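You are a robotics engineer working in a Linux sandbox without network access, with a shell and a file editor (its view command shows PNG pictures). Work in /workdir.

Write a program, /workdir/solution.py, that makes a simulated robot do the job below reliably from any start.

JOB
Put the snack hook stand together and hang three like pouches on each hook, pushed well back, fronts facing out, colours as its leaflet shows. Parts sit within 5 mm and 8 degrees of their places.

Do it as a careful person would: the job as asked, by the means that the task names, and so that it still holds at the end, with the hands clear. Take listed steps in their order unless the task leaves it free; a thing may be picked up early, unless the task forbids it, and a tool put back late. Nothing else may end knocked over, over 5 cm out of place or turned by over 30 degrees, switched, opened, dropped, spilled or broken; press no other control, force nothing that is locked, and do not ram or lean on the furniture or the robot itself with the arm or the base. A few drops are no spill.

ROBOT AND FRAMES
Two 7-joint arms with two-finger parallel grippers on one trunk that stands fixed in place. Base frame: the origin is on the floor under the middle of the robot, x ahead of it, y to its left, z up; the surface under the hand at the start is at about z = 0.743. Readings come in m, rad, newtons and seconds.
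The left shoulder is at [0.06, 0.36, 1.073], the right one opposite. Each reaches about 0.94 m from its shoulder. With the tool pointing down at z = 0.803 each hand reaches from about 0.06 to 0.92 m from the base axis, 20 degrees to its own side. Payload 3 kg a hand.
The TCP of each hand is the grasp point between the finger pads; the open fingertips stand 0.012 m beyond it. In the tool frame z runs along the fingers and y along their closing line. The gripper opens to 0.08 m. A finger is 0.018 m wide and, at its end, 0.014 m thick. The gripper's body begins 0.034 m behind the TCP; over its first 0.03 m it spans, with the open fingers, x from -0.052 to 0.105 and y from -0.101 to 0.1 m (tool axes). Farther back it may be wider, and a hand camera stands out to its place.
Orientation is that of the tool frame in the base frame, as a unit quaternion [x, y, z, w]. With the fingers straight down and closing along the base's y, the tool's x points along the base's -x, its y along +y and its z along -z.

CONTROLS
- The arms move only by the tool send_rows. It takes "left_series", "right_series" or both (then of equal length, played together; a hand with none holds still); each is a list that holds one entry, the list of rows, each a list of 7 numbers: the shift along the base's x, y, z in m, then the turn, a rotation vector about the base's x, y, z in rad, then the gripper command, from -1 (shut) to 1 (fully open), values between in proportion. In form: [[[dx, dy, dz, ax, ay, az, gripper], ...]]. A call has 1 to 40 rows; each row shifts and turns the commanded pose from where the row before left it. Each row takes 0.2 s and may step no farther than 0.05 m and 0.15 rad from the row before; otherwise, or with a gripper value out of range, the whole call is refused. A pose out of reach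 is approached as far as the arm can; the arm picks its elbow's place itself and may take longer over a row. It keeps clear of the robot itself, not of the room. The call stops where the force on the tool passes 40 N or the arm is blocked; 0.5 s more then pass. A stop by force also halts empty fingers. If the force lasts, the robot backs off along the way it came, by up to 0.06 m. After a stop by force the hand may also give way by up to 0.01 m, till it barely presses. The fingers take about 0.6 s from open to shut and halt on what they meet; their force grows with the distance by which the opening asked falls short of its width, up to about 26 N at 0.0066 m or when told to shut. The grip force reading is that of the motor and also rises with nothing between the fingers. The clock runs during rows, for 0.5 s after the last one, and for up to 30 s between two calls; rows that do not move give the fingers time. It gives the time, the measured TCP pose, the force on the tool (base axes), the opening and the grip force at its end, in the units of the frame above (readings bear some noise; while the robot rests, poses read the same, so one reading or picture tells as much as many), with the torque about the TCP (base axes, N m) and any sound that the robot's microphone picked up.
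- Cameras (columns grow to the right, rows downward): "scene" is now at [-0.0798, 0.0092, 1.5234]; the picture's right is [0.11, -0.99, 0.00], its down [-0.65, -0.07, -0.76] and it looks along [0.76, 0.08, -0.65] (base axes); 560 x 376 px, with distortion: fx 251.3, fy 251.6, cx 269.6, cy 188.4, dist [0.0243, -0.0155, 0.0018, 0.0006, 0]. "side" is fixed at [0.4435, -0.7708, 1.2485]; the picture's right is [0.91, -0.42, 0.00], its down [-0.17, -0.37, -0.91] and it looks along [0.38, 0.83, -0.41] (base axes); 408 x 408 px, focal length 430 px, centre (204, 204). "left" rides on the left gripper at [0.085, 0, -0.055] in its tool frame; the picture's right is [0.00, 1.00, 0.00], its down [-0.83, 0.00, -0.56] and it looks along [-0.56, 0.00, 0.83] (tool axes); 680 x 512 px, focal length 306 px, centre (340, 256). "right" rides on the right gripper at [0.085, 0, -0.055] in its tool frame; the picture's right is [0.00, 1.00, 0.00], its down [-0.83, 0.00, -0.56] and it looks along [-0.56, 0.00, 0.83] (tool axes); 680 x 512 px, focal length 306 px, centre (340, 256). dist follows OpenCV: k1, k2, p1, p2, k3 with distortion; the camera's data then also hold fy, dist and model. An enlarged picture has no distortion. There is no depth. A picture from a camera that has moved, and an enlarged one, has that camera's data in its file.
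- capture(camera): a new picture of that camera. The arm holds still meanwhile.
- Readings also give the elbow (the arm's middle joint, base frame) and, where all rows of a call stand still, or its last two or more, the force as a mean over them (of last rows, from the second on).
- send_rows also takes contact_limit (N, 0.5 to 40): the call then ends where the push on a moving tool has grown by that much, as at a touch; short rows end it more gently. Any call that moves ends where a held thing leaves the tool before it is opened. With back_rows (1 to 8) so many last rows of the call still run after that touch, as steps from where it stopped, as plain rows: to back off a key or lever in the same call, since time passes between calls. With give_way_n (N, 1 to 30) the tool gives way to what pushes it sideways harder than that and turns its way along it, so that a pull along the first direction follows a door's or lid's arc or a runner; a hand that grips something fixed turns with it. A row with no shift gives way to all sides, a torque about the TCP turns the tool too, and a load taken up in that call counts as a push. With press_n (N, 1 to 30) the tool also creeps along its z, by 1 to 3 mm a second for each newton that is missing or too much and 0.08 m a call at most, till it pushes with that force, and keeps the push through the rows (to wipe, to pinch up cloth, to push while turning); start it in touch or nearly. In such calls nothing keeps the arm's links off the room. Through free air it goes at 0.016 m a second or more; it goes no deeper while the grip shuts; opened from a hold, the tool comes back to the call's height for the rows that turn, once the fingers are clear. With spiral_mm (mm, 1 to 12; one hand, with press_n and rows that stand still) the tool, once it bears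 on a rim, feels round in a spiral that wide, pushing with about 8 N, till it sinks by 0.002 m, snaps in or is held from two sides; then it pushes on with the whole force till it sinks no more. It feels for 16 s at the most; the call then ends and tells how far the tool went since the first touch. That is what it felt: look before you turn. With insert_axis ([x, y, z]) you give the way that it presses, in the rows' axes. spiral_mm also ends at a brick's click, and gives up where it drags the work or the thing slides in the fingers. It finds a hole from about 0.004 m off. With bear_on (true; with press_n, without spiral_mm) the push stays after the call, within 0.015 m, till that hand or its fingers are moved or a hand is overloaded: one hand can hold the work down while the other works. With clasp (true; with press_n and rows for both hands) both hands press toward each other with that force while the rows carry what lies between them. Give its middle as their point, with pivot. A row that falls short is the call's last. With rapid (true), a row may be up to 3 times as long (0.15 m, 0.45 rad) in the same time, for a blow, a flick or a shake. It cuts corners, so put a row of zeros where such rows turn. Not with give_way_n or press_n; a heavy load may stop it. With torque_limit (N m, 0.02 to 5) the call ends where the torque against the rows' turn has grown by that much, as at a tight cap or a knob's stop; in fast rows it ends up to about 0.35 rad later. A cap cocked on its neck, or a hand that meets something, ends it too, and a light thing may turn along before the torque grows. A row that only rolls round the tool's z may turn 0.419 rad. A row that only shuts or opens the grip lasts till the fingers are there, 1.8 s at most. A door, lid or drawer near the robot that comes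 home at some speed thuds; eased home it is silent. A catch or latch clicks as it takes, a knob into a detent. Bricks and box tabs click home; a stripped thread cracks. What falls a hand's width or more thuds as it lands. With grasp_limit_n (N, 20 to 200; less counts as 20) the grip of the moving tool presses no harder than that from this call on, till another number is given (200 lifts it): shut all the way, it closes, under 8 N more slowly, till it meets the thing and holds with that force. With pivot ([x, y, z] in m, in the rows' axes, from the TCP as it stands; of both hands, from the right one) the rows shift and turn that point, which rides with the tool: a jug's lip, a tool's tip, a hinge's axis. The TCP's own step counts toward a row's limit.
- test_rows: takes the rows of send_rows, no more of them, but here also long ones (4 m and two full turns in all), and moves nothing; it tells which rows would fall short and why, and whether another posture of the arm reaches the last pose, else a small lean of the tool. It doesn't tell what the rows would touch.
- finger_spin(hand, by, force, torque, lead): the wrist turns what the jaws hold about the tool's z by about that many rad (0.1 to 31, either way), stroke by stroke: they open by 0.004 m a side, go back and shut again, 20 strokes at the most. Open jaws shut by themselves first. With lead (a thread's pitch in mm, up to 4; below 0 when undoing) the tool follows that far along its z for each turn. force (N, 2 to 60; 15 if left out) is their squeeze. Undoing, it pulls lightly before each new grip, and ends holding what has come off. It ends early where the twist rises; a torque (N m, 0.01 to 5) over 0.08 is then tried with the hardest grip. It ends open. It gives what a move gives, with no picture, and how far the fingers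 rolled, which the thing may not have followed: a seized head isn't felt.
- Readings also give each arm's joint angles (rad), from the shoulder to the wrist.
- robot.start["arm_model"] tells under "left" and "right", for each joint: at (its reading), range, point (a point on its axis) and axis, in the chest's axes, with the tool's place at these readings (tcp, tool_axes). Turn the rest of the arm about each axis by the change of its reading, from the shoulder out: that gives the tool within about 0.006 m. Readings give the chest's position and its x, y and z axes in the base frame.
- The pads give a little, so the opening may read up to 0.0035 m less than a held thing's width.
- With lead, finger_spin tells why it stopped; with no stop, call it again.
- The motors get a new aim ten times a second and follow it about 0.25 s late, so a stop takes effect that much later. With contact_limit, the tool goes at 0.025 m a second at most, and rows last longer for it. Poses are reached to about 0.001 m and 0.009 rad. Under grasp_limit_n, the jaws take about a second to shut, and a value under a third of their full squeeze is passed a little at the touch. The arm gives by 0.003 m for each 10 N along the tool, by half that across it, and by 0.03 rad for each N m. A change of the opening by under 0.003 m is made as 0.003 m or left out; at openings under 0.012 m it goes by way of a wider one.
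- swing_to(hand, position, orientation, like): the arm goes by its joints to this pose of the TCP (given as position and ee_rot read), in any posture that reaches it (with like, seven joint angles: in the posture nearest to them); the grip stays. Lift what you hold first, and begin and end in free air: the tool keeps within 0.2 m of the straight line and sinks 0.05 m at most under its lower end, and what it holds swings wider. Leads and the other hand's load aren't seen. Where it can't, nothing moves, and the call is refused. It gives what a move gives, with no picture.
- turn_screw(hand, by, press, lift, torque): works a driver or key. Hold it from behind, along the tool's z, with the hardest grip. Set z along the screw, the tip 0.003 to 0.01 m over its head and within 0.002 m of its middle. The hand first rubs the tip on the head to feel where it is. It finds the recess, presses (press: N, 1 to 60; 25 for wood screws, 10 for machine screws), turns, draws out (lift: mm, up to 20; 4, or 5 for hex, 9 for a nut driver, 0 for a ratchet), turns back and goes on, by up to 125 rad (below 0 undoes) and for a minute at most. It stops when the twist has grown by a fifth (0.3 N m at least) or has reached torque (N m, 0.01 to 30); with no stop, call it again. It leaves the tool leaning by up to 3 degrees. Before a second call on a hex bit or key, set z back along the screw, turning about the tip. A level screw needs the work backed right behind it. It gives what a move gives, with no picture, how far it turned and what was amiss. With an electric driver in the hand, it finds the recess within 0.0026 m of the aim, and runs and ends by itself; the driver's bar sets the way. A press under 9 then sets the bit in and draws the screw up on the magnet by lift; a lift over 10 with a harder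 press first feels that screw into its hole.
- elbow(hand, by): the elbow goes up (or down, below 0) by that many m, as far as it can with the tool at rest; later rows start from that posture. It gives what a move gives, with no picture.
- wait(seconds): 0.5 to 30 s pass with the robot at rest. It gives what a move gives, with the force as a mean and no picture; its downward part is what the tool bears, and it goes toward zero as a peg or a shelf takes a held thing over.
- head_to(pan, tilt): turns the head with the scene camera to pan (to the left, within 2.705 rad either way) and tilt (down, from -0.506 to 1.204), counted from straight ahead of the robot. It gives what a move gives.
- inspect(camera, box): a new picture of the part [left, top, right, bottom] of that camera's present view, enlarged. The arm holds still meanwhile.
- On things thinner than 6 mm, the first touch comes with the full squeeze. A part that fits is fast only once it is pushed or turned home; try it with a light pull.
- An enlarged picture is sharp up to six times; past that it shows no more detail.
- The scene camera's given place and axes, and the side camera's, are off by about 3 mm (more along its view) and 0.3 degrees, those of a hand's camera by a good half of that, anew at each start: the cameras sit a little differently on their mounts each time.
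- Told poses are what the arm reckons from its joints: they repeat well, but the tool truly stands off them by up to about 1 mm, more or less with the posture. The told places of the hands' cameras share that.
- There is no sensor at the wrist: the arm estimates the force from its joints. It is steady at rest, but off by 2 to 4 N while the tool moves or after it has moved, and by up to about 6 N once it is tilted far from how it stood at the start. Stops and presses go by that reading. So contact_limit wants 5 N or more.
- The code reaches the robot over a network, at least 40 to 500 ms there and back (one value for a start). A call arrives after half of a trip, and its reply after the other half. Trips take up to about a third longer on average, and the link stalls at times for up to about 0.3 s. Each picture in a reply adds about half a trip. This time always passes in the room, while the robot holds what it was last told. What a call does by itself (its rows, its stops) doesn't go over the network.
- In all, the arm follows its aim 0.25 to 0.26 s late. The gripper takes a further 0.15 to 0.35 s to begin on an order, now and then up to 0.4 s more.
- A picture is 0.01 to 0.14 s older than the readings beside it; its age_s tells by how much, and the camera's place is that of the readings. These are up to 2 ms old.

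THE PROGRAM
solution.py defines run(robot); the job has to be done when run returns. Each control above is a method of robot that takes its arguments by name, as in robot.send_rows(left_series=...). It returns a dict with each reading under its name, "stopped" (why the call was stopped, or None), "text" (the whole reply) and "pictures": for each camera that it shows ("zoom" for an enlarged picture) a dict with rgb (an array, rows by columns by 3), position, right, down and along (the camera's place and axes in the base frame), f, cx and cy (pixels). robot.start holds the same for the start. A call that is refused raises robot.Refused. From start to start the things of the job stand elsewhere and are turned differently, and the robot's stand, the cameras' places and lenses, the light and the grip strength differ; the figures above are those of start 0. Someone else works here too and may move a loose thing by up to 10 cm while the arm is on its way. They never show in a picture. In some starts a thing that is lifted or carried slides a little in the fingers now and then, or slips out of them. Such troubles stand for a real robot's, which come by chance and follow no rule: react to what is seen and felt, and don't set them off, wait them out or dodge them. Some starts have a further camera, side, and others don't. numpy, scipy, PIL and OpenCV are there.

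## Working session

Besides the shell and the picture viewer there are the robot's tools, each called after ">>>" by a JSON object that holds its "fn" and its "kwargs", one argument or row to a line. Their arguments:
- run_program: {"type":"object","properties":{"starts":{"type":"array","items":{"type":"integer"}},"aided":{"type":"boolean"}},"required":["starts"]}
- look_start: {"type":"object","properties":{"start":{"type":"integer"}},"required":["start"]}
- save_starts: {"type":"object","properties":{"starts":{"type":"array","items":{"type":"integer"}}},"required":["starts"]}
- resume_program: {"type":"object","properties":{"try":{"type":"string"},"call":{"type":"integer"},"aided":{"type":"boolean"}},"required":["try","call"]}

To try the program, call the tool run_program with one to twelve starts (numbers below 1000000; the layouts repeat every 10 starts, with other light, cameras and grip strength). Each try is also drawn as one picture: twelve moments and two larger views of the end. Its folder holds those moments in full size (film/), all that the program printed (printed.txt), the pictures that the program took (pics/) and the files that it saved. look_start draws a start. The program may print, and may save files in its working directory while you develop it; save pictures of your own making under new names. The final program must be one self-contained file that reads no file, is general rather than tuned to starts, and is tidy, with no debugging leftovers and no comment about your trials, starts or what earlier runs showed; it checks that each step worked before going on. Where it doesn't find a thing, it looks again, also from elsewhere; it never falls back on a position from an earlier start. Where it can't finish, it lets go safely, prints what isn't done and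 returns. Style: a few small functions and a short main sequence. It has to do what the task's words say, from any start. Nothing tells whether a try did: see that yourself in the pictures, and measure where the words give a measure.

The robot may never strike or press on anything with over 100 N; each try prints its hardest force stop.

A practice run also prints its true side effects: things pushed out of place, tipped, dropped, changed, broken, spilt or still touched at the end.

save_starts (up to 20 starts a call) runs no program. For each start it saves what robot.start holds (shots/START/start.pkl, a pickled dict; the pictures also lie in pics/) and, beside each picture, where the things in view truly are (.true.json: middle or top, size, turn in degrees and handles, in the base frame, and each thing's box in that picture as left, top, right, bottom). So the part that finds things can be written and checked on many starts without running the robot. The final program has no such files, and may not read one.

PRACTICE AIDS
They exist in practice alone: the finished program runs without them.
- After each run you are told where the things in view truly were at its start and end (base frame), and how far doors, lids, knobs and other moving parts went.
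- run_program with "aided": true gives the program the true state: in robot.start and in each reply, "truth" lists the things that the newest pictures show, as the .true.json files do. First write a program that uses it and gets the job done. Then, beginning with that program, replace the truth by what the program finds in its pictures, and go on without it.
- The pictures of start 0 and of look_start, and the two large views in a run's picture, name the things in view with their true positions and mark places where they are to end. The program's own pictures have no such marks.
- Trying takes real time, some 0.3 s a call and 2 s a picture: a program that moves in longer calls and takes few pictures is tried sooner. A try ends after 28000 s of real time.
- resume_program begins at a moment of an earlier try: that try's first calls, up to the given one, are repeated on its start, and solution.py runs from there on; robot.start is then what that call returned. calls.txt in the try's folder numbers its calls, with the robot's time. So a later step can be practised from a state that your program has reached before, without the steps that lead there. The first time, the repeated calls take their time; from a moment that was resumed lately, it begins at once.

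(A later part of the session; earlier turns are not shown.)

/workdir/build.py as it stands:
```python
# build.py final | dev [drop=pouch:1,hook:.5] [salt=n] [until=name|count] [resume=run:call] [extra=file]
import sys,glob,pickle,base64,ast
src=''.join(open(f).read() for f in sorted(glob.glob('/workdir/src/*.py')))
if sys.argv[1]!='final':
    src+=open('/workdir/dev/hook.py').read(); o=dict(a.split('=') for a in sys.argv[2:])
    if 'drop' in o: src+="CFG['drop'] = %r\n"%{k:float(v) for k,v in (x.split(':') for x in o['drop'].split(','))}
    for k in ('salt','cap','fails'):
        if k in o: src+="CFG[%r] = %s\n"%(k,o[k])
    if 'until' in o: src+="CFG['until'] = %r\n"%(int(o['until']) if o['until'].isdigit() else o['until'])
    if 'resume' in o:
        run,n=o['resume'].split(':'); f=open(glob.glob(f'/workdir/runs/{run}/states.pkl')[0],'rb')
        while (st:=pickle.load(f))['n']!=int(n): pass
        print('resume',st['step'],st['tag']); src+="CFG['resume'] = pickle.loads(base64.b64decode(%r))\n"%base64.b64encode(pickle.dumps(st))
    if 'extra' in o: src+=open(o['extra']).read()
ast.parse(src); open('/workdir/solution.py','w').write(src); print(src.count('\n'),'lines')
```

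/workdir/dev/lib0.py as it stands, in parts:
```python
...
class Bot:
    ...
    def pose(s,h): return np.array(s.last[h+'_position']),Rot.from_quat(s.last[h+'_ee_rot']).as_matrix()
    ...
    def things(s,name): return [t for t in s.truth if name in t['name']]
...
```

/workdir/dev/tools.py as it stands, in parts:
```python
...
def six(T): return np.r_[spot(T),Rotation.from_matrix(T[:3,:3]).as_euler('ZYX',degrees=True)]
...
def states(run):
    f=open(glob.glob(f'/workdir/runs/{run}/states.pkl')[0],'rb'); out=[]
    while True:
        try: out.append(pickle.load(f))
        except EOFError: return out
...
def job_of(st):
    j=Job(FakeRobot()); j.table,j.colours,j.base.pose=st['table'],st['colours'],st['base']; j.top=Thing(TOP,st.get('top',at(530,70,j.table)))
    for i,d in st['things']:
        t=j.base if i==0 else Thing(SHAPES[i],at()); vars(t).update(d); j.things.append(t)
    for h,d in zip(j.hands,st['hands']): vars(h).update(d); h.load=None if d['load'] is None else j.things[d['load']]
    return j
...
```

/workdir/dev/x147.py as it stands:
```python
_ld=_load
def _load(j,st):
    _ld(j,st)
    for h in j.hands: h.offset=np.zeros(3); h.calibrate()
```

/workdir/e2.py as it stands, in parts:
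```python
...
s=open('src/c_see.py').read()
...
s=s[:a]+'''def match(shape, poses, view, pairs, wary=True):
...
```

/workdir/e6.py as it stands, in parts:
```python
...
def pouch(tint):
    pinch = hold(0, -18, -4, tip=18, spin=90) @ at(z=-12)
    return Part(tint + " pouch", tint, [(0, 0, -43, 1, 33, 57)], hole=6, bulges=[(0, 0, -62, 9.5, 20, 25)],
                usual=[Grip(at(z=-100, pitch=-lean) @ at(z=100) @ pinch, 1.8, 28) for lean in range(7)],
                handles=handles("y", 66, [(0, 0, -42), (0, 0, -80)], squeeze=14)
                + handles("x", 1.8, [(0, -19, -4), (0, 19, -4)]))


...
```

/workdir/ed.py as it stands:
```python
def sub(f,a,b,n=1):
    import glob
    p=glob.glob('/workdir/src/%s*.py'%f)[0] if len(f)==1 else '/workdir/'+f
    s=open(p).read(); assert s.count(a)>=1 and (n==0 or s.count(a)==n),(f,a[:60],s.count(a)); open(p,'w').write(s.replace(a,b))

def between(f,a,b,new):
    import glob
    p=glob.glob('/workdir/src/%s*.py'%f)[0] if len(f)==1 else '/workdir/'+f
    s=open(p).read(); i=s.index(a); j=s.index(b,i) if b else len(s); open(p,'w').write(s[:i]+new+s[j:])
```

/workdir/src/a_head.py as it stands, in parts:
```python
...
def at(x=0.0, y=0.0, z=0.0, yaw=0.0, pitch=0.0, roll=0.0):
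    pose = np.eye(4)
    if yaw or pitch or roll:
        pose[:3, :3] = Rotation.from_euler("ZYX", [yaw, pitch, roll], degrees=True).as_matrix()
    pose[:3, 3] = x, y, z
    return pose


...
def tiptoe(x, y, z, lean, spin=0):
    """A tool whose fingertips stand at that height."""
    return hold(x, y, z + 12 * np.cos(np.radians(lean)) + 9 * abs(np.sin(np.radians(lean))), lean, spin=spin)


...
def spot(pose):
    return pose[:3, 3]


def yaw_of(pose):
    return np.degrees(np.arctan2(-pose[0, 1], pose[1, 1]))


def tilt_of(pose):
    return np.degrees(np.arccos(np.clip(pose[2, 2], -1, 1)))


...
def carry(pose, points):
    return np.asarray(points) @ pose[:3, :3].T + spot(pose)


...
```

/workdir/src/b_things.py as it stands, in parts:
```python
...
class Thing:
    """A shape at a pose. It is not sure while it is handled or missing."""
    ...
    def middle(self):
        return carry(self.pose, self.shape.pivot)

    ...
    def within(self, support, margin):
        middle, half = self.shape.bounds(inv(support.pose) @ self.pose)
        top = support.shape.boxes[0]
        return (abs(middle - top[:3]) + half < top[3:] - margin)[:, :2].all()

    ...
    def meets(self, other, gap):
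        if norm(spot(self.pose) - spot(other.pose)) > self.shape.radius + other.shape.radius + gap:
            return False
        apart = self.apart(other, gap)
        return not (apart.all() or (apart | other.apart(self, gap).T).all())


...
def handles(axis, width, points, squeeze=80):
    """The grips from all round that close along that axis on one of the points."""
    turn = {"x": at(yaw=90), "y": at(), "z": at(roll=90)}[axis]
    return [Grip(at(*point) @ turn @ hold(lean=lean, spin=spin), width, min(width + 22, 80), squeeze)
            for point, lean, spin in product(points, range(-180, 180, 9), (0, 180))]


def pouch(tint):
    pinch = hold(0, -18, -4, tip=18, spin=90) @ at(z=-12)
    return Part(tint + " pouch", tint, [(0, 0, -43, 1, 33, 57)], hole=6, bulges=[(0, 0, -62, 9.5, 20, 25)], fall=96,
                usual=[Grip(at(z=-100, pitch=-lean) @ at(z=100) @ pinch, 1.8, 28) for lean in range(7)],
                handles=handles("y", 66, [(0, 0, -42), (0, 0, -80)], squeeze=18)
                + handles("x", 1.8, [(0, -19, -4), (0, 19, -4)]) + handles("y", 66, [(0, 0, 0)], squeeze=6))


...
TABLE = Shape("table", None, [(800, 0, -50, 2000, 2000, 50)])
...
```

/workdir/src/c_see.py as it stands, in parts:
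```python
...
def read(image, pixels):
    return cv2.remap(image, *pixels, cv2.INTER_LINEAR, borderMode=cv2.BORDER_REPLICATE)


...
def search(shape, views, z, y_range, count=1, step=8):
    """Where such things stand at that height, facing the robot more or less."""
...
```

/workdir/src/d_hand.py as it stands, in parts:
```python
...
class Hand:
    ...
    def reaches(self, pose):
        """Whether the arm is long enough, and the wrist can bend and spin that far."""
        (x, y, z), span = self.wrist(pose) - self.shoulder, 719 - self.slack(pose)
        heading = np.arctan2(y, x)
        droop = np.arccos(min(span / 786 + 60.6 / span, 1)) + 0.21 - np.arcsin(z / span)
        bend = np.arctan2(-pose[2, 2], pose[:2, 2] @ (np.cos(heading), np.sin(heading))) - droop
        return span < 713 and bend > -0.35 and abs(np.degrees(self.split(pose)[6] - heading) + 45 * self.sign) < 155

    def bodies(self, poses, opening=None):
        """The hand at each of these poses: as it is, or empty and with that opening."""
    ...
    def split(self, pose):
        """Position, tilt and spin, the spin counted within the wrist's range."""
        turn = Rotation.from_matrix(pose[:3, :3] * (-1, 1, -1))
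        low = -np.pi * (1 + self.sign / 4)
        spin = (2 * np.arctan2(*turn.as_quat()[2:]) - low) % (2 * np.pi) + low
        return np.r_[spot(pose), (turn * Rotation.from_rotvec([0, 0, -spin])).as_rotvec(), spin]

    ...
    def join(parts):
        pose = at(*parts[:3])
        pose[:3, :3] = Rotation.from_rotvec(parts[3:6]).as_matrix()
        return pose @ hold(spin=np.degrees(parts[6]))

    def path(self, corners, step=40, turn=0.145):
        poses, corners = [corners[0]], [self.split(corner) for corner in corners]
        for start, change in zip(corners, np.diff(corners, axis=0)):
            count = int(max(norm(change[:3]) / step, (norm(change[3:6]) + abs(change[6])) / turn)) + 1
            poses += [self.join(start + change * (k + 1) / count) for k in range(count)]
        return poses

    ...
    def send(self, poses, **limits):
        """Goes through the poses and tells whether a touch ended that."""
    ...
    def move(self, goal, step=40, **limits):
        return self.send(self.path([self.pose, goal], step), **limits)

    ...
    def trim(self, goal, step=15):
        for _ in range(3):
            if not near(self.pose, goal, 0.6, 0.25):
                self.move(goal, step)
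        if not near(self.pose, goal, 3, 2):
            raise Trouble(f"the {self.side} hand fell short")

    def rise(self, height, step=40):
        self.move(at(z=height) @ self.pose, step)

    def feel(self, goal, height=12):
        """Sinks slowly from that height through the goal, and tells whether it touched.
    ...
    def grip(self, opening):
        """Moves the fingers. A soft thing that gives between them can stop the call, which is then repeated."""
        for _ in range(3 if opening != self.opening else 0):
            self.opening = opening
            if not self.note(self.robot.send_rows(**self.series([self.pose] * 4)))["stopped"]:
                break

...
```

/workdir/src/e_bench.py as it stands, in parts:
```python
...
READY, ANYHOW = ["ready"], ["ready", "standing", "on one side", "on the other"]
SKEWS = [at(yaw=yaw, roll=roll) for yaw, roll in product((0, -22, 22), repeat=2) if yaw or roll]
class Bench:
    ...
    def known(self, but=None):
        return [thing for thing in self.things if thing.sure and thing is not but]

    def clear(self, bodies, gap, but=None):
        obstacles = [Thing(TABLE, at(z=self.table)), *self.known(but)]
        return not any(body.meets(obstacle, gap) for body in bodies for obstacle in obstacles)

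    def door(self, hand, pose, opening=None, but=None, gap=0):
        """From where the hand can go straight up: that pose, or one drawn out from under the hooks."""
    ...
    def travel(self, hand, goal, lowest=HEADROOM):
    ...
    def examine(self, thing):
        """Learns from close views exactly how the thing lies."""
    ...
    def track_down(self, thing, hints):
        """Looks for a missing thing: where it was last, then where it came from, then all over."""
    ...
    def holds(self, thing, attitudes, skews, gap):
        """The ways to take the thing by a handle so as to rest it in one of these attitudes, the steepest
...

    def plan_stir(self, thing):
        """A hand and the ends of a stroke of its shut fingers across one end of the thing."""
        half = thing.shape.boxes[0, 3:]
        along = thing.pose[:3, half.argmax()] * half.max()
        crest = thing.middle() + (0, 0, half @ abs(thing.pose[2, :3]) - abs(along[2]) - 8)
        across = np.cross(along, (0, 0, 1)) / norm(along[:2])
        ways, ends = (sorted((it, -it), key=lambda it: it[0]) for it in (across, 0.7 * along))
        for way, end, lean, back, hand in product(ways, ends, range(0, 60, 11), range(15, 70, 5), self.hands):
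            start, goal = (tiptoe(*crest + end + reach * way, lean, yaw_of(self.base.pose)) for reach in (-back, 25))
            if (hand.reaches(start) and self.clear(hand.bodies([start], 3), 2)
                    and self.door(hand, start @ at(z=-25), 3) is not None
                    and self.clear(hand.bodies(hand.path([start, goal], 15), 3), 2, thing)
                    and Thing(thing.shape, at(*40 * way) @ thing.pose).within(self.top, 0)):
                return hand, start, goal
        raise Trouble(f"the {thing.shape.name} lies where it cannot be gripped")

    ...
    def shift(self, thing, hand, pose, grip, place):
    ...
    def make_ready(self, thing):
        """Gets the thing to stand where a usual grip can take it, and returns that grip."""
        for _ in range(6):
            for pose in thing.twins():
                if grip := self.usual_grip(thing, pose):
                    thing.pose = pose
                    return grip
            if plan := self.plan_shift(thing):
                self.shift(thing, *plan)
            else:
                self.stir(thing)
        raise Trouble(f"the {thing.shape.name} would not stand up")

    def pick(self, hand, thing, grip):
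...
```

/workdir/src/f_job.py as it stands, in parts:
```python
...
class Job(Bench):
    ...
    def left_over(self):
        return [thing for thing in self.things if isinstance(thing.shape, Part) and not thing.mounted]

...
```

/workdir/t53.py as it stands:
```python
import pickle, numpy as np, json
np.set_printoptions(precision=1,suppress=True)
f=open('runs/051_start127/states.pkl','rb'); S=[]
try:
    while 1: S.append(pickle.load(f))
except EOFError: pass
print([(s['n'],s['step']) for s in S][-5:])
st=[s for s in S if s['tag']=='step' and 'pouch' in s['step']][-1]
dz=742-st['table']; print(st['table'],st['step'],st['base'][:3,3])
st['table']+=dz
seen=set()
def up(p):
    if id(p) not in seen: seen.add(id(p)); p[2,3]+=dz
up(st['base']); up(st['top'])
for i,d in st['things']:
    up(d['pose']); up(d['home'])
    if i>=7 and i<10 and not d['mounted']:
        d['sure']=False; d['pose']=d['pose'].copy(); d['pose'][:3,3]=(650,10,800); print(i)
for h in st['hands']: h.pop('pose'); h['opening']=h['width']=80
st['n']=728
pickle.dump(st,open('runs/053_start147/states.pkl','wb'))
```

```bash
cd /workdir && sed -n 40,80p dev/tools.py | grep -A16 "def states"; cat > t55.py <<'E'
exec(open('/workdir/dev/tools.py').read())
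from collections import Counter
st=[s for s in states('054_start147') if s['tag']=='plan'][0]; j=job_of(st); t=j.things[st['thing']]; j.stand_aside=lambda h:None
def lay(x,y,yaw,z=759):
    turn=at(yaw=yaw)@at(pitch=96); return at(x,y,z)@at(*-carry(turn,t.shape.pivot))@turn
t.pose=lay(688,-7,-46); print(six(t.pose), six(inv(j.base.pose)@t.pose@at(*t.shape.pivot)))
thing,self=t,j
half = thing.shape.boxes[0, 3:]
along = thing.pose[:3, half.argmax()] * half.max()
crest = thing.middle() + (0, 0, half @ abs(thing.pose[2, :3]) - abs(along[2]) - 8); print(crest,along)
across = np.cross(along, (0, 0, 1)) / norm(along[:2])
ways, ends = (sorted((it, -it), key=lambda it: it[0]) for it in (across, 0.7 * along))
C=Counter()
def hits(h,ps,but=None): return tuple(sorted({o.shape.name for b in h.bodies(ps,3) for o in [Thing(TABLE,at(z=j.table)),*j.known(but)] if b.meets(o,2)}))
for (a,way), (b,end), lean, back, hand in product(enumerate(ways), enumerate(ends), range(0, 60, 11), range(15, 70, 5), self.hands):
    start, goal = (tiptoe(*crest + end + reach * way, lean, yaw_of(self.base.pose)) for reach in (-back, 25))
    C[a,b,'reach' if not hand.reaches(start) else hits(hand,[start])]+=1
for k,v in sorted(C.items(),key=str): print(k,v)
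print(len(list(j.holds(t,ANYHOW,t.shape.sways+SKEWS,-4))))
E
python t55.py | head -50
```

```text
def states(run):
    f=open(glob.glob(f'/workdir/runs/{run}/states.pkl')[0],'rb'); out=[]
    while True:
        try: out.append(pickle.load(f))
        except EOFError: return out
class FakeRobot:
    start={s+k:v for s in('left','right') for k,v in(('_position',[.52,.5 if s=='left' else -.5,1.1]),('_ee_rot',[0,1,0,0]),('_grip_width',.08),('_joint angles',[0]*7))}
    Refused=KeyError
    def test_rows(s,**k): return {'text':''}
SHAPES=[BASE, CARTON, HOLDER, REST, BAR, UPRIGHT, HOOK, *POUCHES.values(), BANNER]
def job_of(st):
    j=Job(FakeRobot()); j.table,j.colours,j.base.pose=st['table'],st['colours'],st['base']; j.top=Thing(TOP,st.get('top',at(530,70,j.table)))
    for i,d in st['things']:
        t=j.base if i==0 else Thing(SHAPES[i],at()); vars(t).update(d); j.things.append(t)
    for h,d in zip(j.hands,st['hands']): vars(h).update(d); h.load=None if d['load'] is None else j.things[d['load']]
    return j
def names(pat): return sorted(p.split('/')[-1] for p in glob.glob('/workdir/runs/'+pat))
[ 717.71  -37.76  754.51  134.     84.   -180.  ] [ -43.28  -58.35   17.    117.56   84.   -180.  ]
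[688.    -7.   751.99] [ 39.38 -40.78  -5.96]
(0, 0, 'reach') 20
(0, 0, ('base', 'green pouch', 'red pouch', 'table')) 2
(0, 0, ('cross bar', 'green pouch', 'hook', 'red pouch', 'yellow pouch')) 2
(0, 0, ('green pouch', 'hook', 'red pouch')) 18
(0, 0, ('green pouch', 'hook', 'red pouch', 'yellow pouch')) 56
(0, 0, ('green pouch', 'red pouch')) 10
(0, 0, ('green pouch', 'red pouch', 'table')) 12
(0, 0, ('green pouch', 'red pouch', 'table', 'yellow pouch')) 2
(0, 0, ('green pouch', 'table')) 8
(0, 0, ('green pouch',)) 2
(0, 1, 'reach') 22
(0, 1, ('base', 'cross bar', 'green pouch', 'hook', 'red pouch', 'upright', 'yellow pouch')) 18
(0, 1, ('base', 'cross bar', 'green pouch', 'hook', 'red pouch', 'yellow pouch')) 4
(0, 1, ('base', 'cross bar', 'hook', 'red pouch', 'upright', 'yellow pouch')) 3
(0, 1, ('base', 'green pouch', 'hook', 'red pouch', 'table', 'yellow pouch')) 8
(0, 1, ('base', 'green pouch', 'hook', 'red pouch', 'upright', 'yellow pouch')) 2
(0, 1, ('base', 'green pouch', 'hook', 'red pouch', 'yellow pouch')) 59
(0, 1, ('base', 'green pouch', 'red pouch', 'table', 'yellow pouch')) 13
(0, 1, ('base', 'green pouch', 'table', 'yellow pouch')) 2
(0, 1, ('base', 'hook', 'red pouch', 'yellow pouch')) 1
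(1, 0, 'reach') 28
(1, 0, ('green pouch', 'hook')) 18
(1, 0, ('green pouch', 'hook', 'red pouch', 'yellow pouch')) 2
(1, 0, ('green pouch', 'table')) 14
(1, 0, ('green pouch',)) 44
(1, 0, ('table',)) 2
(1, 0, ()) 24
(1, 1, 'reach') 30
(1, 1, ('base', 'green pouch')) 26
(1, 1, ('base', 'green pouch', 'hook')) 4
(1, 1, ('base', 'green pouch', 'hook', 'red pouch', 'yellow pouch')) 4
(1, 1, ('base', 'green pouch', 'hook', 'yellow pouch')) 30
(1, 1, ('base', 'green pouch', 'table')) 14
(1, 1, ('base', 'green pouch', 'yellow pouch')) 2
(1, 1, ('base', 'hook')) 8
(1, 1, ('base', 'hook', 'yellow pouch')) 2
(1, 1, ('base',)) 12
0
```

```bash
cd /workdir && grep -c "Trouble with bringing the cross bar.*slipped" runs/0[2-5]*/printed.txt | grep -v ":0"; for r in 038 051; do grep -h -A14 "^Plan.*cross bar" runs/${r}_start1?2/printed.txt | sed 's/ J\[.*\]//' | cut -c1-150 | head -15; done; for s in 052_start132 053_start142; do ls runs/$s/pics/*.png | xargs -n1 basename 2>/dev/null| sed -n 14,50p | tr '\n' ' '; echo; done
```

```text
runs/029_start34/printed.txt:1
runs/032_start60/printed.txt:1
runs/032_start62/printed.txt:1
runs/032_start67/printed.txt:1
runs/034_start82/printed.txt:1
runs/037_start93/printed.txt:1
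runs/037_start99/printed.txt:1
runs/038_start104/printed.txt:1
runs/040_start110/printed.txt:1
runs/040_start115/printed.txt:1
runs/040_start116/printed.txt:1
runs/040_start117/printed.txt:1
runs/051_start128/printed.txt:1
runs/052_start132/printed.txt:1
runs/053_start142/printed.txt:1
runs/053_start147/printed.txt:1
Plan #64 12s cross bar left w35 from [917. 356.  14.] tilt 0 tool 26 -> [660. 375.] yaw -29 tilt 0 tool 27
  #65 97s L make_ready/shift/grip n3 p[ 520.2  520.4 1102.2] F[ 1.3 -0.3  0.2] w57.1  
  #66 103s L make_ready/shift/travel n25 p[ 899.6  352.8 1027.6] F[ 1.7  1.2 -0.9] w57.1  
  #67 104s L make_ready/shift/travel n5 p[901.  353.5 819.6] F[ 0.4  0.9 -1.8] w57.1  
  #68 105s L make_ready/shift/trim n1 p[901.7 354.5 820. ] F[ 0.8 -0.1 -1. ] w57.1  
  #69 106s L make_ready/shift/trim n1 p[901.6 353.7 820.3] F[ 1.2  2.5 -1.2] w57.1  
  #70 107s L make_ready/shift/trim n1 p[900.5 353.4 819.8] F[ 1.9  2.6 -0.2] w57.1  
  #71 111s L bring_bar_near/make_ready/shift n18 p[916.5 355.5 788.8] F[1.2 0.5 0.3] w57.1  
  #72 114s L bring_bar_near/make_ready/shift n9 p[917.2 355.5 783. ] F[1.7 1.5 4. ] w56.8  
  #73 116s L shift/take/grip n3 p[917.1 355.1 782.6] F[4.3 0.3 4. ] w34.7  
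  #74 117s L make_ready/shift/rise n5 p[916.7 355.3 814.6] F[ 0.7 -0.2 -2.3] w34.7  
  #75 120s L shift/put_down/travel n8 p[ 916.8  355.6 1043.5] F[ 2.1  1.3 -1.4] w34.7  
  #76 125s L shift/put_down/travel n24 p[ 660.1  374.8 1043. ] F[ 1.  -1.1 -0.9] w34.7  
  #77 127s L shift/put_down/travel n8 p[659.6 375.1 818.1] F[-0.7 -0.7 -0.6] w34.7  
  #78 128s L put_down/feel/trim n1 p[660.7 376.1 818.9] F[-0.9 -1.2 -1.4] w34.7  
Plan #67 10s cross bar left w35 from [918. 357.  14.] tilt 0 tool 27 -> [660. 375.] yaw -29 tilt 0 tool 26
  #68 94s L bring_bar_near/make_ready/shift n3 p[ 520.2  520.6 1105.8] F[ 1.1 -0.9  1.2] w56.7  
  #69 100s L make_ready/shift/travel n25 p[ 902.1  355.2 1029.9] F[ 0.  -1.4  0.7] w56.7  
  #70 102s L make_ready/shift/travel n5 p[901.8 355.7 823.1] F[ 0.5 -1.4 -0.9] w56.7  
  #71 102s L make_ready/shift/trim n1 p[901.8 354.6 823.1] F[ 0.4 -1.6 -0.7] w56.7  
  #72 103s L make_ready/shift/trim n1 p[901.6 354.9 821.8] F[ 0.4 -1.8 -0.3] w56.7  
  #73 104s L make_ready/shift/trim n1 p[901.9 356.  823.1] F[ 0.6 -1.6 -0.1] w56.7  
  #74 108s L bring_bar_near/make_ready/shift n18 p[918.3 355.5 790.3] F[ 0.  -1.9 -0.8] w56.7  
  #75 110s L bring_bar_near/make_ready/shift n8 p[917.9 356.  786.9] F[-0.6 -1.4 -0.5] w56.7 STOP touch 
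  #76 111s L make_ready/shift/rise n1 p[917.8 356.1 788. ] F[-0.2 -1.3 -0.9] w56.7  
  #77 113s L shift/take/shut n3 p[917.8 356.1 788.1] F[-0.3 -1.6 -1. ] w34.7  
  #78 114s L make_ready/shift/rise n5 p[918.2 356.2 823.5] F[-0.3 -1.6 -2.2] w34.7  
  #79 117s L shift/put_down/travel n8 p[ 918.1  356.6 1045.6] F[-0.7 -1.1 -2.5] w34.7  
  #80 122s L shift/put_down/travel n24 p[ 661.4  374.8 1046.5] F[ 0.1 -1.4 -1.3] w34.7  
  #81 124s L shift/put_down/travel n8 p[660.9 375.9 824. ] F[ 0.7 -1.2 -2.3] w34.7  
032_right.png 033_left.png 034_zoom.png 035_left.png 036_zoom.png 037_zoom.png 038_left.png 039_zoom.png 046_left.png 057_zoom.png 058_zoom.png 067_zoom.png 068_zoom.png 073_zoom.png 075_zoom.png 078_zoom.png 105_left.png 106_right.png 109_zoom.png 112_zoom.png 114_zoom.png 117_zoom.png 119_zoom.png 122_zoom.png 160_zoom.png 162_zoom.png 164_zoom.png 170_left.png 179_zoom.png 180_zoom.png 187_zoom.png 188_zoom.png 194_left.png 206_zoom.png 207_zoom.png 215_zoom.png 216_zoom.png 
034_right.png 035_left.png 036_zoom.png 037_left.png 038_zoom.png 039_left.png 041_zoom.png 047_left.png 058_zoom.png 059_zoom.png 065_zoom.png 066_zoom.png 071_zoom.png 074_zoom.png 076_zoom.png 100_left.png 101_right.png 104_zoom.png 106_zoom.png 109_zoom.png 112_zoom.png 114_zoom.png 116_zoom.png 148_zoom.png 151_zoom.png 153_zoom.png 159_left.png 167_zoom.png 168_zoom.png 175_zoom.png 176_zoom.png 185_left.png 198_zoom.png 199_zoom.png 207_zoom.png 208_zoom.png 214_left.png 
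```

```bash
cd /workdir && cat > t56.py <<'E'
import glob,re
from collections import Counter
C=Counter()
for f in sorted(glob.glob('runs/*/printed.txt')):
    T=open(f).read()
    if int(f[5:8])<22 or 'INJECTED' in T or '== finding the base' not in T: continue
    L=T.split('\n'); step=''
    for i,l in enumerate(L):
        if l.startswith('=='): step=re.sub(r'\d|#.*|green|red|yellow|left|right |middle','',l[3:]).replace(' ','')
        if re.search(r'(shift|pick)/take',l): C[step,'carry']+=1
        if 'slipped out' in l:
            C[step,'slip']+=1
            if 'bringing' in l:
                print(f[5:18]); print('\n'.join(re.sub(r' J\[.*?\]','',m)[:190] for m in L[i-3:i]))
for k in sorted(C): print(k,C[k])
E
python t56.py | head -70
```

```text
029_start34/p
  #133 198s L shift/take/grip n3 p[846.4 476.7 787.2] F[-1.9  1.1  3.5] w34.7  
  #134 199s L make_ready/shift/rise n4 p[845.9 477.2 820.1] F[-0.4  0.1 -2. ] w34.7  
  #135 200s L shift/put_down/travel n2 p[845.9 477.4 869.5] F[-0.2  0.   0.3] w24.6 STOP !!stopped in row 2 (left hand): the held thing left the tool; the commanded pose is now the measured 
034_start82/p
  #80 136s L shift/put_down/travel n8 p[ 917.4  355.3 1043.8] F[-0.1 -0.4 -2.4] w34.6  
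  #81 142s L shift/put_down/travel n24 p[ 660.4  374.9 1043.8] F[-0.7 -0.6 -1.3] w34.6  
  #82 144s L shift/put_down/travel n8 p[660.5 374.9 827.1] F[-1.2 -0.4  0.3] w14.4 STOP !!stopped in row 8 (left hand): the held thing left the tool; the commanded pose is now the measured o
037_start93/p
  #128 181s L make_ready/shift/rise n5 p[947.5 402.  815.9] F[-2.5  0.3  0.5] w35.0  
  #129 182s L shift/put_down/travel n3 p[947.6 401.9 890.4] F[-2.6  1.4 -0.8] w35.0  
  #130 187s L shift/put_down/travel n34 p[722.7 202.2 891. ] F[-0.8  2.3  0.7] w0.0 STOP !!stopped in row 21 (left hand): the held thing left the tool; the commanded pose is now the measured
037_start99/p
  #140 240s L shift/put_down/travel n7 p[ 778.9  597.8 1010. ] F[-0.5  0.1 -0.4] w34.5  
  #141 244s L shift/put_down/travel n22 p[ 739.1  600.  1010.4] F[-0.3 -0.4 -1.7] w34.5  
  #142 246s L shift/put_down/travel n7 p[739.6 599.7 883.4] F[-0.2  0.5  1. ] w0.0 STOP !!stopped in row 5 (left hand): the held thing left the tool; the commanded pose is now the measured o
038_start104/
  #156 236s L shift/take/grip n3 p[845.4 474.7 770.9] F[-1.8  0.2 -1.1] w34.7  
  #157 237s L make_ready/shift/rise n5 p[845.5 475.3 806.1] F[ 0.1 -0.2 -1.8] w34.7  
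  #158 239s L shift/put_down/travel n8 p[845.4 475.4 899.2] F[-1.6 -0.4 -1.8] w4.0 STOP !!stopped in row 4 (left hand): the held thing left the tool; the commanded pose is now the measured o
051_start128/
  #191 350s L shift/take/shut n3 p[783.5 266.9 774. ] F[0.1 1.4 2. ] w34.3  
  #192 352s L make_ready/shift/rise n5 p[783.9 267.2 809.7] F[ 0.2  1.5 -2.5] w34.3  
  #193 353s L shift/put_down/travel n1 p[779.  295.6 814.9] F[1.5 0.3 0. ] w0.0 STOP !!stopped in row 1 (left hand): the held thing left the tool; the commanded pose is now the measured one 
('bringingthecrossbarwithinreach', 'carry') 84
('bringingthecrossbarwithinreach', 'slip') 6
('hook', 'carry') 18
('hook', 'slip') 2
('pouch', 'carry') 370
('pouch', 'slip') 20
('pouchonhook', 'carry') 40
('pouchonhook', 'slip') 3
('thecrossbar', 'carry') 62
('thecrossbar', 'slip') 3
('thehook', 'carry') 134
('thehook', 'slip') 7
('theup', 'carry') 113
('theup', 'slip') 5
```

```bash
cd /workdir && python - <<'E'
from ed import *
sub('b','''                + handles("x", 1.8, [(0, -19, -4), (0, 19, -4)]) + handles("y", 66, [(0, 0, 0)], squeeze=6))''','''                + handles("x", 1.8, [(0, -19, -4), (0, 19, -4)]))''')
E
cat > t57.py <<'E'
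exec(open('/workdir/dev/tools.py').read())
st=[s for s in states('054_start147') if s['tag']=='plan'][0]; j=job_of(st); t=j.things[st['thing']]; j.stand_aside=lambda h:None
def lay(x,y,yaw):
    turn=at(yaw=yaw)@at(pitch=96); return j.base.pose@at(x,y,17)@at(*-carry(turn,t.shape.pivot))@turn
def paw(t):
    top=carry(t.pose,t.shape.boxes[-1,:3])+(0,0,8); out=[]
    for spin in (0,180,90,-90):
        ok=[lean for lean in range(0,90,5) if any(h.reaches(p:=at(*top,yaw_of(j.base.pose))@tiptoe(0,0,0,lean,spin)) and j.clear(h.bodies([p,at(z=-8)@p],3),2,t) and j.door(h,at(z=12)@p,3,t) is not None for h in j.hands)]
        if ok: out.append((spin,ok[0],ok[-1]))
    return out
for x in (-60,-43,-25,-5,20):
  for y in (-58,20):
    for yaw in (0,60,118,180):
        t.pose=lay(x,y,yaw)
        g=next(j.holds(t,ANYHOW,t.shape.sways+SKEWS,-4),None) is not None
        try: j.plan_stir(t); s=True
        except Trouble: s=False
        print(x,y,yaw,'grip'*g,'stir'*s,paw(t),flush=True)
E
timeout 560 python t57.py
```

```text
-60 -58 0 grip stir [(0, 15, 40), (180, 40, 60)]
-60 -58 60 grip stir [(0, 20, 40), (180, 50, 60)]
-60 -58 118   [(0, 30, 40), (180, 60, 60)]
-60 -58 180 grip stir [(0, 35, 40), (180, 60, 60)]
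-60 20 0 grip stir [(0, 15, 40), (180, 40, 50)]
-60 20 60 grip stir [(0, 20, 40), (180, 50, 50)]
-60 20 118   [(0, 30, 40)]
-60 20 180 grip stir [(0, 35, 40)]
-43 -58 0 grip stir [(0, 25, 40), (180, 50, 60)]
-43 -58 60 grip  [(0, 25, 40), (180, 60, 60)]
-43 -58 118   [(0, 40, 40)]
-43 -58 180 grip  []
-43 20 0 grip stir [(0, 25, 40), (180, 50, 50)]
-43 20 60   [(0, 25, 40)]
-43 20 118   [(0, 40, 40)]
-43 20 180 grip  []
-25 -58 0 grip stir [(0, 35, 40), (180, 55, 60)]
-25 -58 60   [(0, 40, 40)]
-25 -58 118   []
-25 -58 180 grip  []
-25 20 0 grip stir [(0, 35, 40)]
-25 20 60   [(0, 40, 40)]
-25 20 118   []
-25 20 180   []
-5 -58 0 grip stir []
-5 -58 60   []
-5 -58 118   []
-5 -58 180   []
-5 20 0 grip  []
-5 20 60   []
-5 20 118   []
-5 20 180   []
20 -58 0   []
20 -58 60   []
20 -58 118   []
20 -58 180   []
20 20 0   []
20 20 60   []
20 20 118   []
20 20 180   []
```

```bash
cd /workdir && sed -i "s/st\['n'\]=728/st['n']=840/; s/(650,10,800)/(688,-7,800)/" t53.py && python t53.py >/dev/null && cat dev/x147.py > dev/x147b.py && cat >> dev/x147b.py <<'E'
def _run(robot, job):
    t,=job.left_over(); job.track_down(t,[t.pose]); h=job.right
    for off,press,way in ((-14,5,20),(0,5,25),(0,8,25)):
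        b=yaw_of(job.base.pose)
        top=carry(t.pose,t.shape.boxes[-1,:3])+(0,0,10)
        p=at(*top,b)@tiptoe(off,0,0,39)
        print('PAW',off,press,t.middle())
        h.grip(0); t.sure=False; job.travel(h,at(z=14)@p); h.trim(at(z=14)@p)
        h.move(at(z=-14)@p,1.2,contact_limit=5)
        g=at(*carry(at(yaw=b),(-way,0,0)))@h.pose
        h.send([h.pose]*5+h.path([h.pose,g],3),press_n=press,insert_axis=[0,0,-1])
        h.rise(20)
        job.examine(t)
    print('PAW',t.middle())
E
python build.py dev resume=053_start147:840 extra=dev/x147b.py
```

```text
resume pouch 9 green 0 step
1611 lines
```

>>> {"fn": "resume_program", "kwargs": {
  "try": "053_start147",
  "call": 840,
  "aided": true
}}

```text
start 147: the program ran to its end; ended at 1660 s after 70 calls; force stops 0; side effects: none; picture: runs/055_start147/film.png
truly, at the start (base frame, m): hook stand base middle [0.713, 0.061, 0.761], turned -73.0 degrees; square upright middle [0.71, 0.561, 0.854], turned -83.0 degrees; square upright middle [0.718, 0.502, 0.854], turned -83.0 degrees; cross bar middle [0.926, 0.33, 0.758], turned -92.0 degrees; display hook middle [0.669, 0.372, 0.775], turned -94.0 degrees; pea snack pouch middle [0.716, -0.286, 0.803], turned -91.0 degrees; pea snack pouch middle [0.769, -0.36, 0.803], turned -91.0 degrees; pea snack pouch middle [0.828, -0.216, 0.803], turned -91.0 degrees; display hook middle [0.665, 0.323, 0.775], turned -94.0 degrees; haw sweet pouch middle [0.714, -0.359, 0.803], turned -91.0 degrees; haw sweet pouch middle [0.773, -0.215, 0.803], turned -91.0 degrees; haw sweet pouch middle [0.826, -0.289, 0.803], turned -91.0 degrees; display hook middle [0.662, 0.273, 0.775], turned -94.0 degrees; peanut snack pouch middle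 [0.718, -0.213, 0.803], turned -91.0 degrees; peanut snack pouch middle [0.771, -0.288, 0.803], turned -91.0 degrees; peanut snack pouch middle [0.824, -0.362, 0.803], turned -91.0 degrees
truly, at the end (base frame, m): hook stand base middle [0.713, 0.061, 0.761], turned -73.0 degrees; square upright middle [0.719, 0.204, 0.85], turned -73.0 degrees; square upright middle [0.797, -0.055, 0.85], turned 107.0 degrees; cross bar middle [0.755, 0.074, 0.942], turned 107.0 degrees; display hook middle [0.685, 0.136, 0.936], turned -73.0 degrees; pea snack pouch middle [0.711, 0.144, 0.884], turned -73.0 degrees; pea snack pouch middle [0.694, 0.14, 0.882], turned -73.0 degrees; pea snack pouch middle [0.626, -0.03, 0.751], turned -138.0 degrees; display hook middle [0.708, 0.059, 0.936], turned -73.0 degrees; haw sweet pouch middle [0.735, 0.068, 0.884], turned -73.0 degrees; haw sweet pouch middle [0.718, 0.063, 0.882], turned -73.0 degrees; haw sweet pouch middle [0.699, 0.057, 0.88], turned -73.0 degrees; display hook middle [0.73, -0.017, 0.936], turned -73.0 degrees; peanut snack pouch middle [0.758, -0.009, 0.884], turned -69.0 degrees; peanut snack pouch middle [0.74, -0.013, 0.882], turned -72.0 degrees; peanut snack pouch middle [0.717, -0.019, 0.879], turned -74.0 degrees
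```

```bash
cd /workdir && sed 's/ J\[.*\]//' runs/055_start147/printed.txt | grep -v "look_round" | cut -c1-150 | uniq -w 12 | head -60
```

```text
FIT 1 calibrate finger pad 0.80 at [ 520.4  517.3 1105.1 -179.9    0.1  179.9] d [-0.3 -3.1 -2.5  0.   0.  -0. ] 
FIT 2 calibrate finger pad 0.68 at [ 519.3 -517.2 1103.5  180.     0.2  179.8] d [-0.5  2.7 -1.2  0.   0.   0. ] 
RANK 3 sightings green pouch 2s 0.79 0.40 0.36 0.30 0.30 at [ 717.4  -37.9  753.3 -176.7   89.  -130.3] errc[-0.2  0.2 -4.2] tilt 90/91 yaw -46/-46
RANK 4 sightings green pouch 5s 0.79 0.79 0.66 0.65 0.49 at [717.4 -38.  753.3 -12.6 -88.9 146.2] errc[-0.2  0.1 -4. ] tilt 90/91 yaw 133/-46
RANK 5 sightings green pouch 1s 0.42 0.42 0.32 0.23 0.19 at [718.1 -39.1 753.2   5.7  89.6  53. ] errc[ 0.9 -0.5 -4.9] tilt 89/91 yaw -47/-46 !!OFF
RANK 6 sightings green pouch 2s 0.43 0.42 0.36 0.34 0.25 at [718.1 -39.1 753.2  12.   89.7  59.4] errc[ 0.9 -0.5 -4.9] tilt 89/91 yaw -47/-46
RANK 7 sightings green pouch 2s 0.43 0.42 0.37 0.36 0.25 at [718.1 -39.1 753.2  -0.3  89.7  47. ] errc[ 0.9 -0.5 -5. ] tilt 89/91 yaw -47/-46 !!OFF
PAW -14 5 [688.9  -7.5 753. ]
  #855 1542s R _run_module_as_main/_run_code n3 p[ 519.   110.6 1021.3] F[ 0.6 -0.7  0. ] w0.0  
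  #856 1543s R _run_module_as_main/_run_code/travel n1 p[ 519.   110.4 1027.7] F[ 0.7 -0.4  0.4] w0.0  
  #857 1546s R _run_module_as_main/_run_code/travel n11 p[ 662.6    3.2 1026.5] F[ 1.   0.8 -0.4] w0.0  
  #858 1548s R _run_module_as_main/_run_code/travel n6 p[662.6   1.6 791.4] F[ 0.6 -0.9  0.6] w0.0  
  #859 1549s R _run_module_as_main/_run_code/trim n1 p[663.4   2.7 792.2] F[ 1.2 -1.2 -0.6] w0.0  
  #860 1550s R _run_module_as_main/_run_code/trim n1 p[662.5   2.6 791.7] F[ 0.3 -1.  -1. ] w0.0  
  #861 1551s R _run_module_as_main/_run_code/trim n1 p[662.3   2.8 791.6] F[ 0.5 -1.  -0.3] w0.0  
  #862 1554s R _run_module_as_main/_run_code n24 p[662.4   2.4 782. ] F[ 0.5 -1.3  2. ] w0.0 STOP touch 
  #863 1557s R _run_module_as_main/_run_code n12 p[642.9  -3.3 779.3] F[ 1.5 -0.1  3.2] w0.0  
  #864 1558s R _run_module_as_main/_run_code/rise n1 p[642.6  -3.8 798.4] F[ 0.7 -0.3  0.6] w0.0  
RANK 8 sightings green pouch 1s 0.62 0.62 0.45 0.40 0.40 at [ 700.   -45.1  754.2 -163.8   89.9 -114.9] errc[ 0.7  0.3 -3.8] tilt 90/91 yaw -48/-48
RANK 9 sightings green pouch 2s 0.62 0.61 0.53 0.49 0.35 at [700.  -45.1 754.2 108.2  89.9 157.2] errc[ 0.7  0.3 -3.8] tilt 90/91 yaw -48/-48
RANK 10 sightings green pouch 2s 0.62 0.62 0.53 0.49 0.35 at [ 700.   -45.1  754.1  165.7   89.9 -145.5] errc[ 0.8  0.3 -3.8] tilt 90/91 yaw -48/-48
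PAW 0 5 [671.8 -12.7 754.2]
  #873 1584s R _run_module_as_main/_run_code n3 p[ 520.3  110.2 1021.6] F[ 1.4 -1.1  0.4] w0.0  
  #874 1585s R _run_module_as_main/_run_code/travel n1 p[ 520.4  110.4 1026.9] F[ 0.8 -0.6  1. ] w0.0  
  #875 1588s R _run_module_as_main/_run_code/travel n11 p[ 658.5    2.5 1027.4] F[1.3 0.  0.1] w0.0  
  #876 1590s R _run_module_as_main/_run_code/travel n6 p[659.9   1.4 793. ] F[ 1.2 -1.3 -0.9] w0.0  
  #877 1591s R _run_module_as_main/_run_code/trim n1 p[659.6   1.2 792.7] F[ 1.3 -1.5 -0.9] w0.0  
  #878 1592s R _run_module_as_main/_run_code/trim n1 p[658.4   2.1 794. ] F[ 1.2 -0.8 -0.4] w0.0  
  #879 1592s R _run_module_as_main/_run_code/trim n1 p[659.7   1.4 793.2] F[ 1.7 -1.4 -0.8] w0.0  
  #880 1596s R _run_module_as_main/_run_code n24 p[659.4   0.9 782.2] F[ 2.2 -1.1  1.5] w0.0 STOP touch 
  #881 1599s R _run_module_as_main/_run_code n14 p[635.5  -6.3 779. ] F[ 1.  -2.3  2.4] w0.0  
  #882 1600s R _run_module_as_main/_run_code/rise n1 p[634.9  -5.8 797.1] F[ 0.5 -1.9  0.6] w0.0  
RANK 11 sightings green pouch 1s 0.52 0.52 0.43 0.31 0.27 at [678.2 -52.1 752.9  34.7  75.7  80.8] errc[-0.4 -1.  -3.8] tilt 87/89 yaw -45/-46
RANK 12 sightings green pouch 2s 0.52 0.52 0.44 0.43 0.36 at [ 678.3  -52.1  752.7 -145.3  -75.5  -80.8] errc[-0.3 -1.  -4. ] tilt 87/89 yaw 134/-46
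RANK 13 sightings green pouch 2s 0.52 0.52 0.44 0.43 0.37 at [ 678.3  -52.1  752.7 -145.3  -75.6  -80.8] errc[-0.4 -1.  -4. ] tilt 87/89 yaw 134/-46
PAW 0 8 [648.6 -21.  751. ]
  #891 1626s R _run_module_as_main/_run_code n3 p[ 502.4  106.  1022.6] F[ 1.4 -0.8  0.1] w0.0  
  #892 1628s R _run_module_as_main/_run_code/travel n11 p[ 635.4   -6.7 1026.3] F[ 1.5 -0.3 -0.5] w0.0  
  #893 1630s R _run_module_as_main/_run_code/travel n6 p[635.9  -7.7 790.3] F[ 0.9 -0.5 -0.1] w0.0  
  #894 1632s R _run_module_as_main/_run_code/trim n1 p[635.9  -7.9 789.1] F[ 1.3 -0.4 -0.2] w0.0  
  #895 1632s R _run_module_as_main/_run_code/trim n1 p[634.3  -6.3 789. ] F[ 0.6  0.1 -0.2] w0.0  
  #896 1633s R _run_module_as_main/_run_code/trim n1 p[636.2  -7.9 789.5] F[1.8 0.6 0.1] w0.0  
  #897 1636s R _run_module_as_main/_run_code n24 p[635.6  -7.2 778.9] F[1.  0.4 2.2] w0.0 STOP touch 
  #898 1640s R _run_module_as_main/_run_code n14 p[613.2 -14.9 772.9] F[ 2.8 -0.9  5.5] w0.0  
  #899 1641s R _run_module_as_main/_run_code/rise n1 p[611.3 -14.7 789.7] F[ 1.9 -0.7 -1.8] w0.0  
  #906 untwist right
RANK 14 sightings green pouch 2s 0.44 0.43 0.35 0.30 0.29 at [652.8 -61.1 749.2 173.8 -88.6 -42.8] errc[-1.4  1.4 -2.6] tilt 88/90 yaw 130/-48
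RANK 15 sightings green pouch 2s 0.44 0.44 0.38 0.37 0.30 at [652.8 -61.1 749.3 172.1 -88.6 -41.1] errc[-1.4  1.4 -2.6] tilt 88/90 yaw 130/-48
RANK 16 sightings green pouch 2s 0.44 0.43 0.38 0.37 0.30 at [652.8 -61.1 749.3 173.8 -88.5 -42.8] errc[-1.4  1.4 -2.5] tilt 88/90 yaw 131/-48
PAW [624.6 -28.6 748.5]
                                                                                
```

```bash
cd /workdir && python - <<'E'
from ed import *
sub('e','''    def plan_stir(self, thing):
''','''    def plan_draw(self, pouch):
        """A hand and the ends of a stroke that draws a lying pouch forward, with the fingertips on top of it."""
        front = yaw_of(self.base.pose)
        ways = [at(*carry(at(yaw=front), (-length, 0, 0))) for length in range(10, 100, 10)]
        ways = list(takewhile(lambda way: (there := Thing(pouch.shape, at(z=15) @ way @ pouch.pose)).within(self.top, 15)
                              and self.clear([there], 0, pouch), ways))
        points = [carry(pouch.pose, (0, y, z)) for y, z in product((0, -22, 22), (-62, -40, -85, -15))]
        for point, heading, lean, hand in product(points, (0, -25, 25), (0, 20, 30, 36, 41), self.hands):
            start = at(*point, front + heading) @ tiptoe(0, 0, 6, lean)
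            if ways[2:] and hand.reaches(start) and self.door(hand, at(z=22) @ start, 3, pouch) is not None:
                if self.clear(hand.bodies([start] + [way @ start for way in ways], 3), 2, pouch):
                    return hand, start, ways[-1]
        return None

    def draw_out(self, pouch, hand, start, way):
        hand.grip(0)
        pouch.sure = False
        self.travel(hand, at(z=22) @ start)
        if hand.feel(start, 22):
            hand.send([hand.pose] * 5 + hand.path([hand.pose, way @ hand.pose], 3), press_n=5, insert_axis=[0, 0, -1])
            pouch.pose = way @ pouch.pose
        hand.rise(20)
        self.track_down(pouch, [pouch.pose])

    def plan_stir(self, thing):
''')
sub('e','''                self.shift(thing, *plan)
            else:
''','''                self.shift(thing, *plan)
            elif thing.shape.hole and abs(thing.pose[2, 0]) > 0.9 and (plan := self.plan_draw(thing)):
                self.draw_out(thing, *plan)
            else:
''')
E
grep -n "^from itertools" src/a_head.py; sed -i 's/^from itertools import \(.*\)$/from itertools import \1, takewhile/' src/a_head.py
cat > t57.py <<'E'
exec(open('/workdir/dev/tools.py').read())
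st=[s for s in states('054_start147') if s['tag']=='plan'][0]; j=job_of(st); t=j.things[st['thing']]; j.stand_aside=lambda h:None
def lay(x,y,yaw):
    turn=at(yaw=yaw)@at(pitch=91); return j.base.pose@at(x,y,13)@at(*-carry(turn,t.shape.pivot))@turn
for x in (-60,-43,-25,-5,15):
  for y in (-58,20):
    o=[]
    for yaw in (0,60,90,118,180,240,300):
        t.pose=lay(x,y,yaw); t0=time.time(); p=j.plan_draw(t)
        o.append(('%s l%d w%d'%(p[0].side[0],180.5-tilt_of(p[1]),norm(spot(p[2]))+.5) if p else '-')+' %.0fs'%(time.time()-t0))
    print(x,y,' | '.join(o),flush=True)
E
timeout 560 python t57.py
```

```text
8:from itertools import islice, product
-60 -58 l l20 w80 0s | l l20 w90 0s | l l30 w90 0s | l l30 w80 0s | l l36 w80 0s | l l30 w90 0s | l l20 w80 0s
-60 20 l l20 w60 0s | l l20 w70 0s | l l30 w70 0s | l l30 w60 0s | l l36 w60 0s | l l30 w70 0s | l l20 w60 0s
-43 -58 l l30 w90 0s | l l30 w90 0s | l l36 w90 0s | l l30 w90 0s | l l30 w90 0s | l l30 w90 0s | l l30 w90 0s
-43 20 l l30 w70 0s | l l30 w90 0s | l l36 w90 0s | l l36 w70 0s | l l36 w70 0s | l l36 w90 0s | l l30 w70 0s
-25 -58 l l36 w90 0s | l l30 w90 0s | l l30 w90 0s | l l36 w90 0s | l l30 w90 0s | l l36 w90 0s | l l30 w90 0s
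-25 20 l l36 w90 0s | l l30 w90 0s | l l30 w90 0s | l l36 w90 0s | l l30 w90 0s | l l36 w90 0s | l l30 w90 0s
-5 -58 l l30 w90 0s | l l30 w90 0s | - 0s | l l36 w90 0s | - 0s | l l36 w90 0s | l l30 w90 0s
-5 20 l l30 w90 0s | l l36 w90 0s | - 0s | - 0s | - 0s | - 0s | l l36 w90 0s
15 -58 - 0s | - 0s | - 0s | - 0s | - 0s | - 0s | - 0s
15 20 - 0s | - 0s | - 0s | - 0s | - 0s | - 0s | - 0s
```

```bash
cd /workdir && python - <<'E'
from ed import *
between('e','    def plan_draw(self, pouch):','    def draw_out(self','''    def plan_draw(self, pouch):
        """A hand, its pose with the fingertips on top of the lying pouch, and a move that draws it forward."""
        def free(way):
            there = Thing(pouch.shape, at(z=15) @ way @ pouch.pose)
            return there.within(self.top, 15) and self.clear([there], 0, pouch)

        front = yaw_of(self.base.pose)
        ways = list(takewhile(free, (at(*carry(at(yaw=front), (-length, 0, 0))) for length in range(10, 100, 10))))
        points = carry(pouch.pose, list(product([0], (0, -22, 22), (-62, -40, -85, -15)))) if len(ways) > 2 else ()
        for point, heading, lean, hand in product(points, (0, -25, 25), (0, 20, 30, 36, 41), self.hands):
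            start = at(*point, front + heading) @ tiptoe(0, 0, 6, lean)
            if (hand.reaches(start) and self.clear(hand.bodies([way @ start for way in (at(), *ways)], 3), 2, pouch)
                    and self.door(hand, at(z=22) @ start, 3, pouch) is not None):
                return hand, start, ways[-1]
        return None

''')
E
grep -n "def plan_draw" -A30 src/e_bench.py | tail -16; python build.py dev resume=053_start147:840 extra=dev/x147.py
```

```text
233-
234-    def draw_out(self, pouch, hand, start, way):
235-        hand.grip(0)
236-        pouch.sure = False
237-        self.travel(hand, at(z=22) @ start)
238-        if hand.feel(start, 22):
239-            hand.send([hand.pose] * 5 + hand.path([hand.pose, way @ hand.pose], 3), press_n=5, insert_axis=[0, 0, -1])
240-            pouch.pose = way @ pouch.pose
241-        hand.rise(20)
242-        self.track_down(pouch, [pouch.pose])
243-
244-    def plan_stir(self, thing):
245-        """A hand and the ends of a stroke of its shut fingers across one end of the thing."""
246-        half = thing.shape.boxes[0, 3:]
247-        along = thing.pose[:3, half.argmax()] * half.max()
248-        crest = thing.middle() + (0, 0, half @ abs(thing.pose[2, :3]) - abs(along[2]) - 8)
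resume pouch 9 green 0 step
1625 lines
```

>>> {"fn": "resume_program", "kwargs": {
  "try": "053_start147",
  "call": 840,
  "aided": true
}}

```text
start 147: the program ran to its end; ended at 1907 s after 178 calls; force stops 1, the hardest at 40 N; side effects: none; picture: runs/056_start147/film.png
truly, at the start (base frame, m): hook stand base middle [0.713, 0.061, 0.761], turned -73.0 degrees; square upright middle [0.71, 0.561, 0.854], turned -83.0 degrees; square upright middle [0.718, 0.502, 0.854], turned -83.0 degrees; cross bar middle [0.926, 0.33, 0.758], turned -92.0 degrees; display hook middle [0.669, 0.372, 0.775], turned -94.0 degrees; pea snack pouch middle [0.716, -0.286, 0.803], turned -91.0 degrees; pea snack pouch middle [0.769, -0.36, 0.803], turned -91.0 degrees; pea snack pouch middle [0.828, -0.216, 0.803], turned -91.0 degrees; display hook middle [0.665, 0.323, 0.775], turned -94.0 degrees; haw sweet pouch middle [0.714, -0.359, 0.803], turned -91.0 degrees; haw sweet pouch middle [0.773, -0.215, 0.803], turned -91.0 degrees; haw sweet pouch middle [0.826, -0.289, 0.803], turned -91.0 degrees; display hook middle [0.662, 0.273, 0.775], turned -94.0 degrees; peanut snack pouch middle [0.718, -0.213, 0.803], turned -91.0 degrees; peanut snack pouch middle [0.771, -0.288, 0.803], turned -91.0 degrees; peanut snack pouch middle [0.824, -0.362, 0.803], turned -91.0 degrees
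truly, at the end (base frame, m): hook stand base middle [0.713, 0.061, 0.761], turned -73.0 degrees; square upright middle [0.719, 0.204, 0.85], turned -73.0 degrees; square upright middle [0.797, -0.055, 0.85], turned 107.0 degrees; cross bar middle [0.755, 0.074, 0.942], turned 107.0 degrees; display hook middle [0.685, 0.136, 0.936], turned -73.0 degrees; pea snack pouch middle [0.712, 0.144, 0.884], turned -73.0 degrees; pea snack pouch middle [0.695, 0.14, 0.882], turned -73.0 degrees; pea snack pouch middle [0.678, 0.133, 0.88], turned -74.0 degrees; display hook middle [0.707, 0.059, 0.936], turned -73.0 degrees; haw sweet pouch middle [0.735, 0.068, 0.884], turned -73.0 degrees; haw sweet pouch middle [0.718, 0.063, 0.882], turned -73.0 degrees; haw sweet pouch middle [0.699, 0.057, 0.88], turned -73.0 degrees; display hook middle [0.73, -0.017, 0.936], turned -73.0 degrees; peanut snack pouch middle [0.758, -0.009, 0.884], turned -68.0 degrees; peanut snack pouch middle [0.74, -0.013, 0.882], turned -72.0 degrees; peanut snack pouch middle [0.717, -0.019, 0.879], turned -74.0 degrees
```

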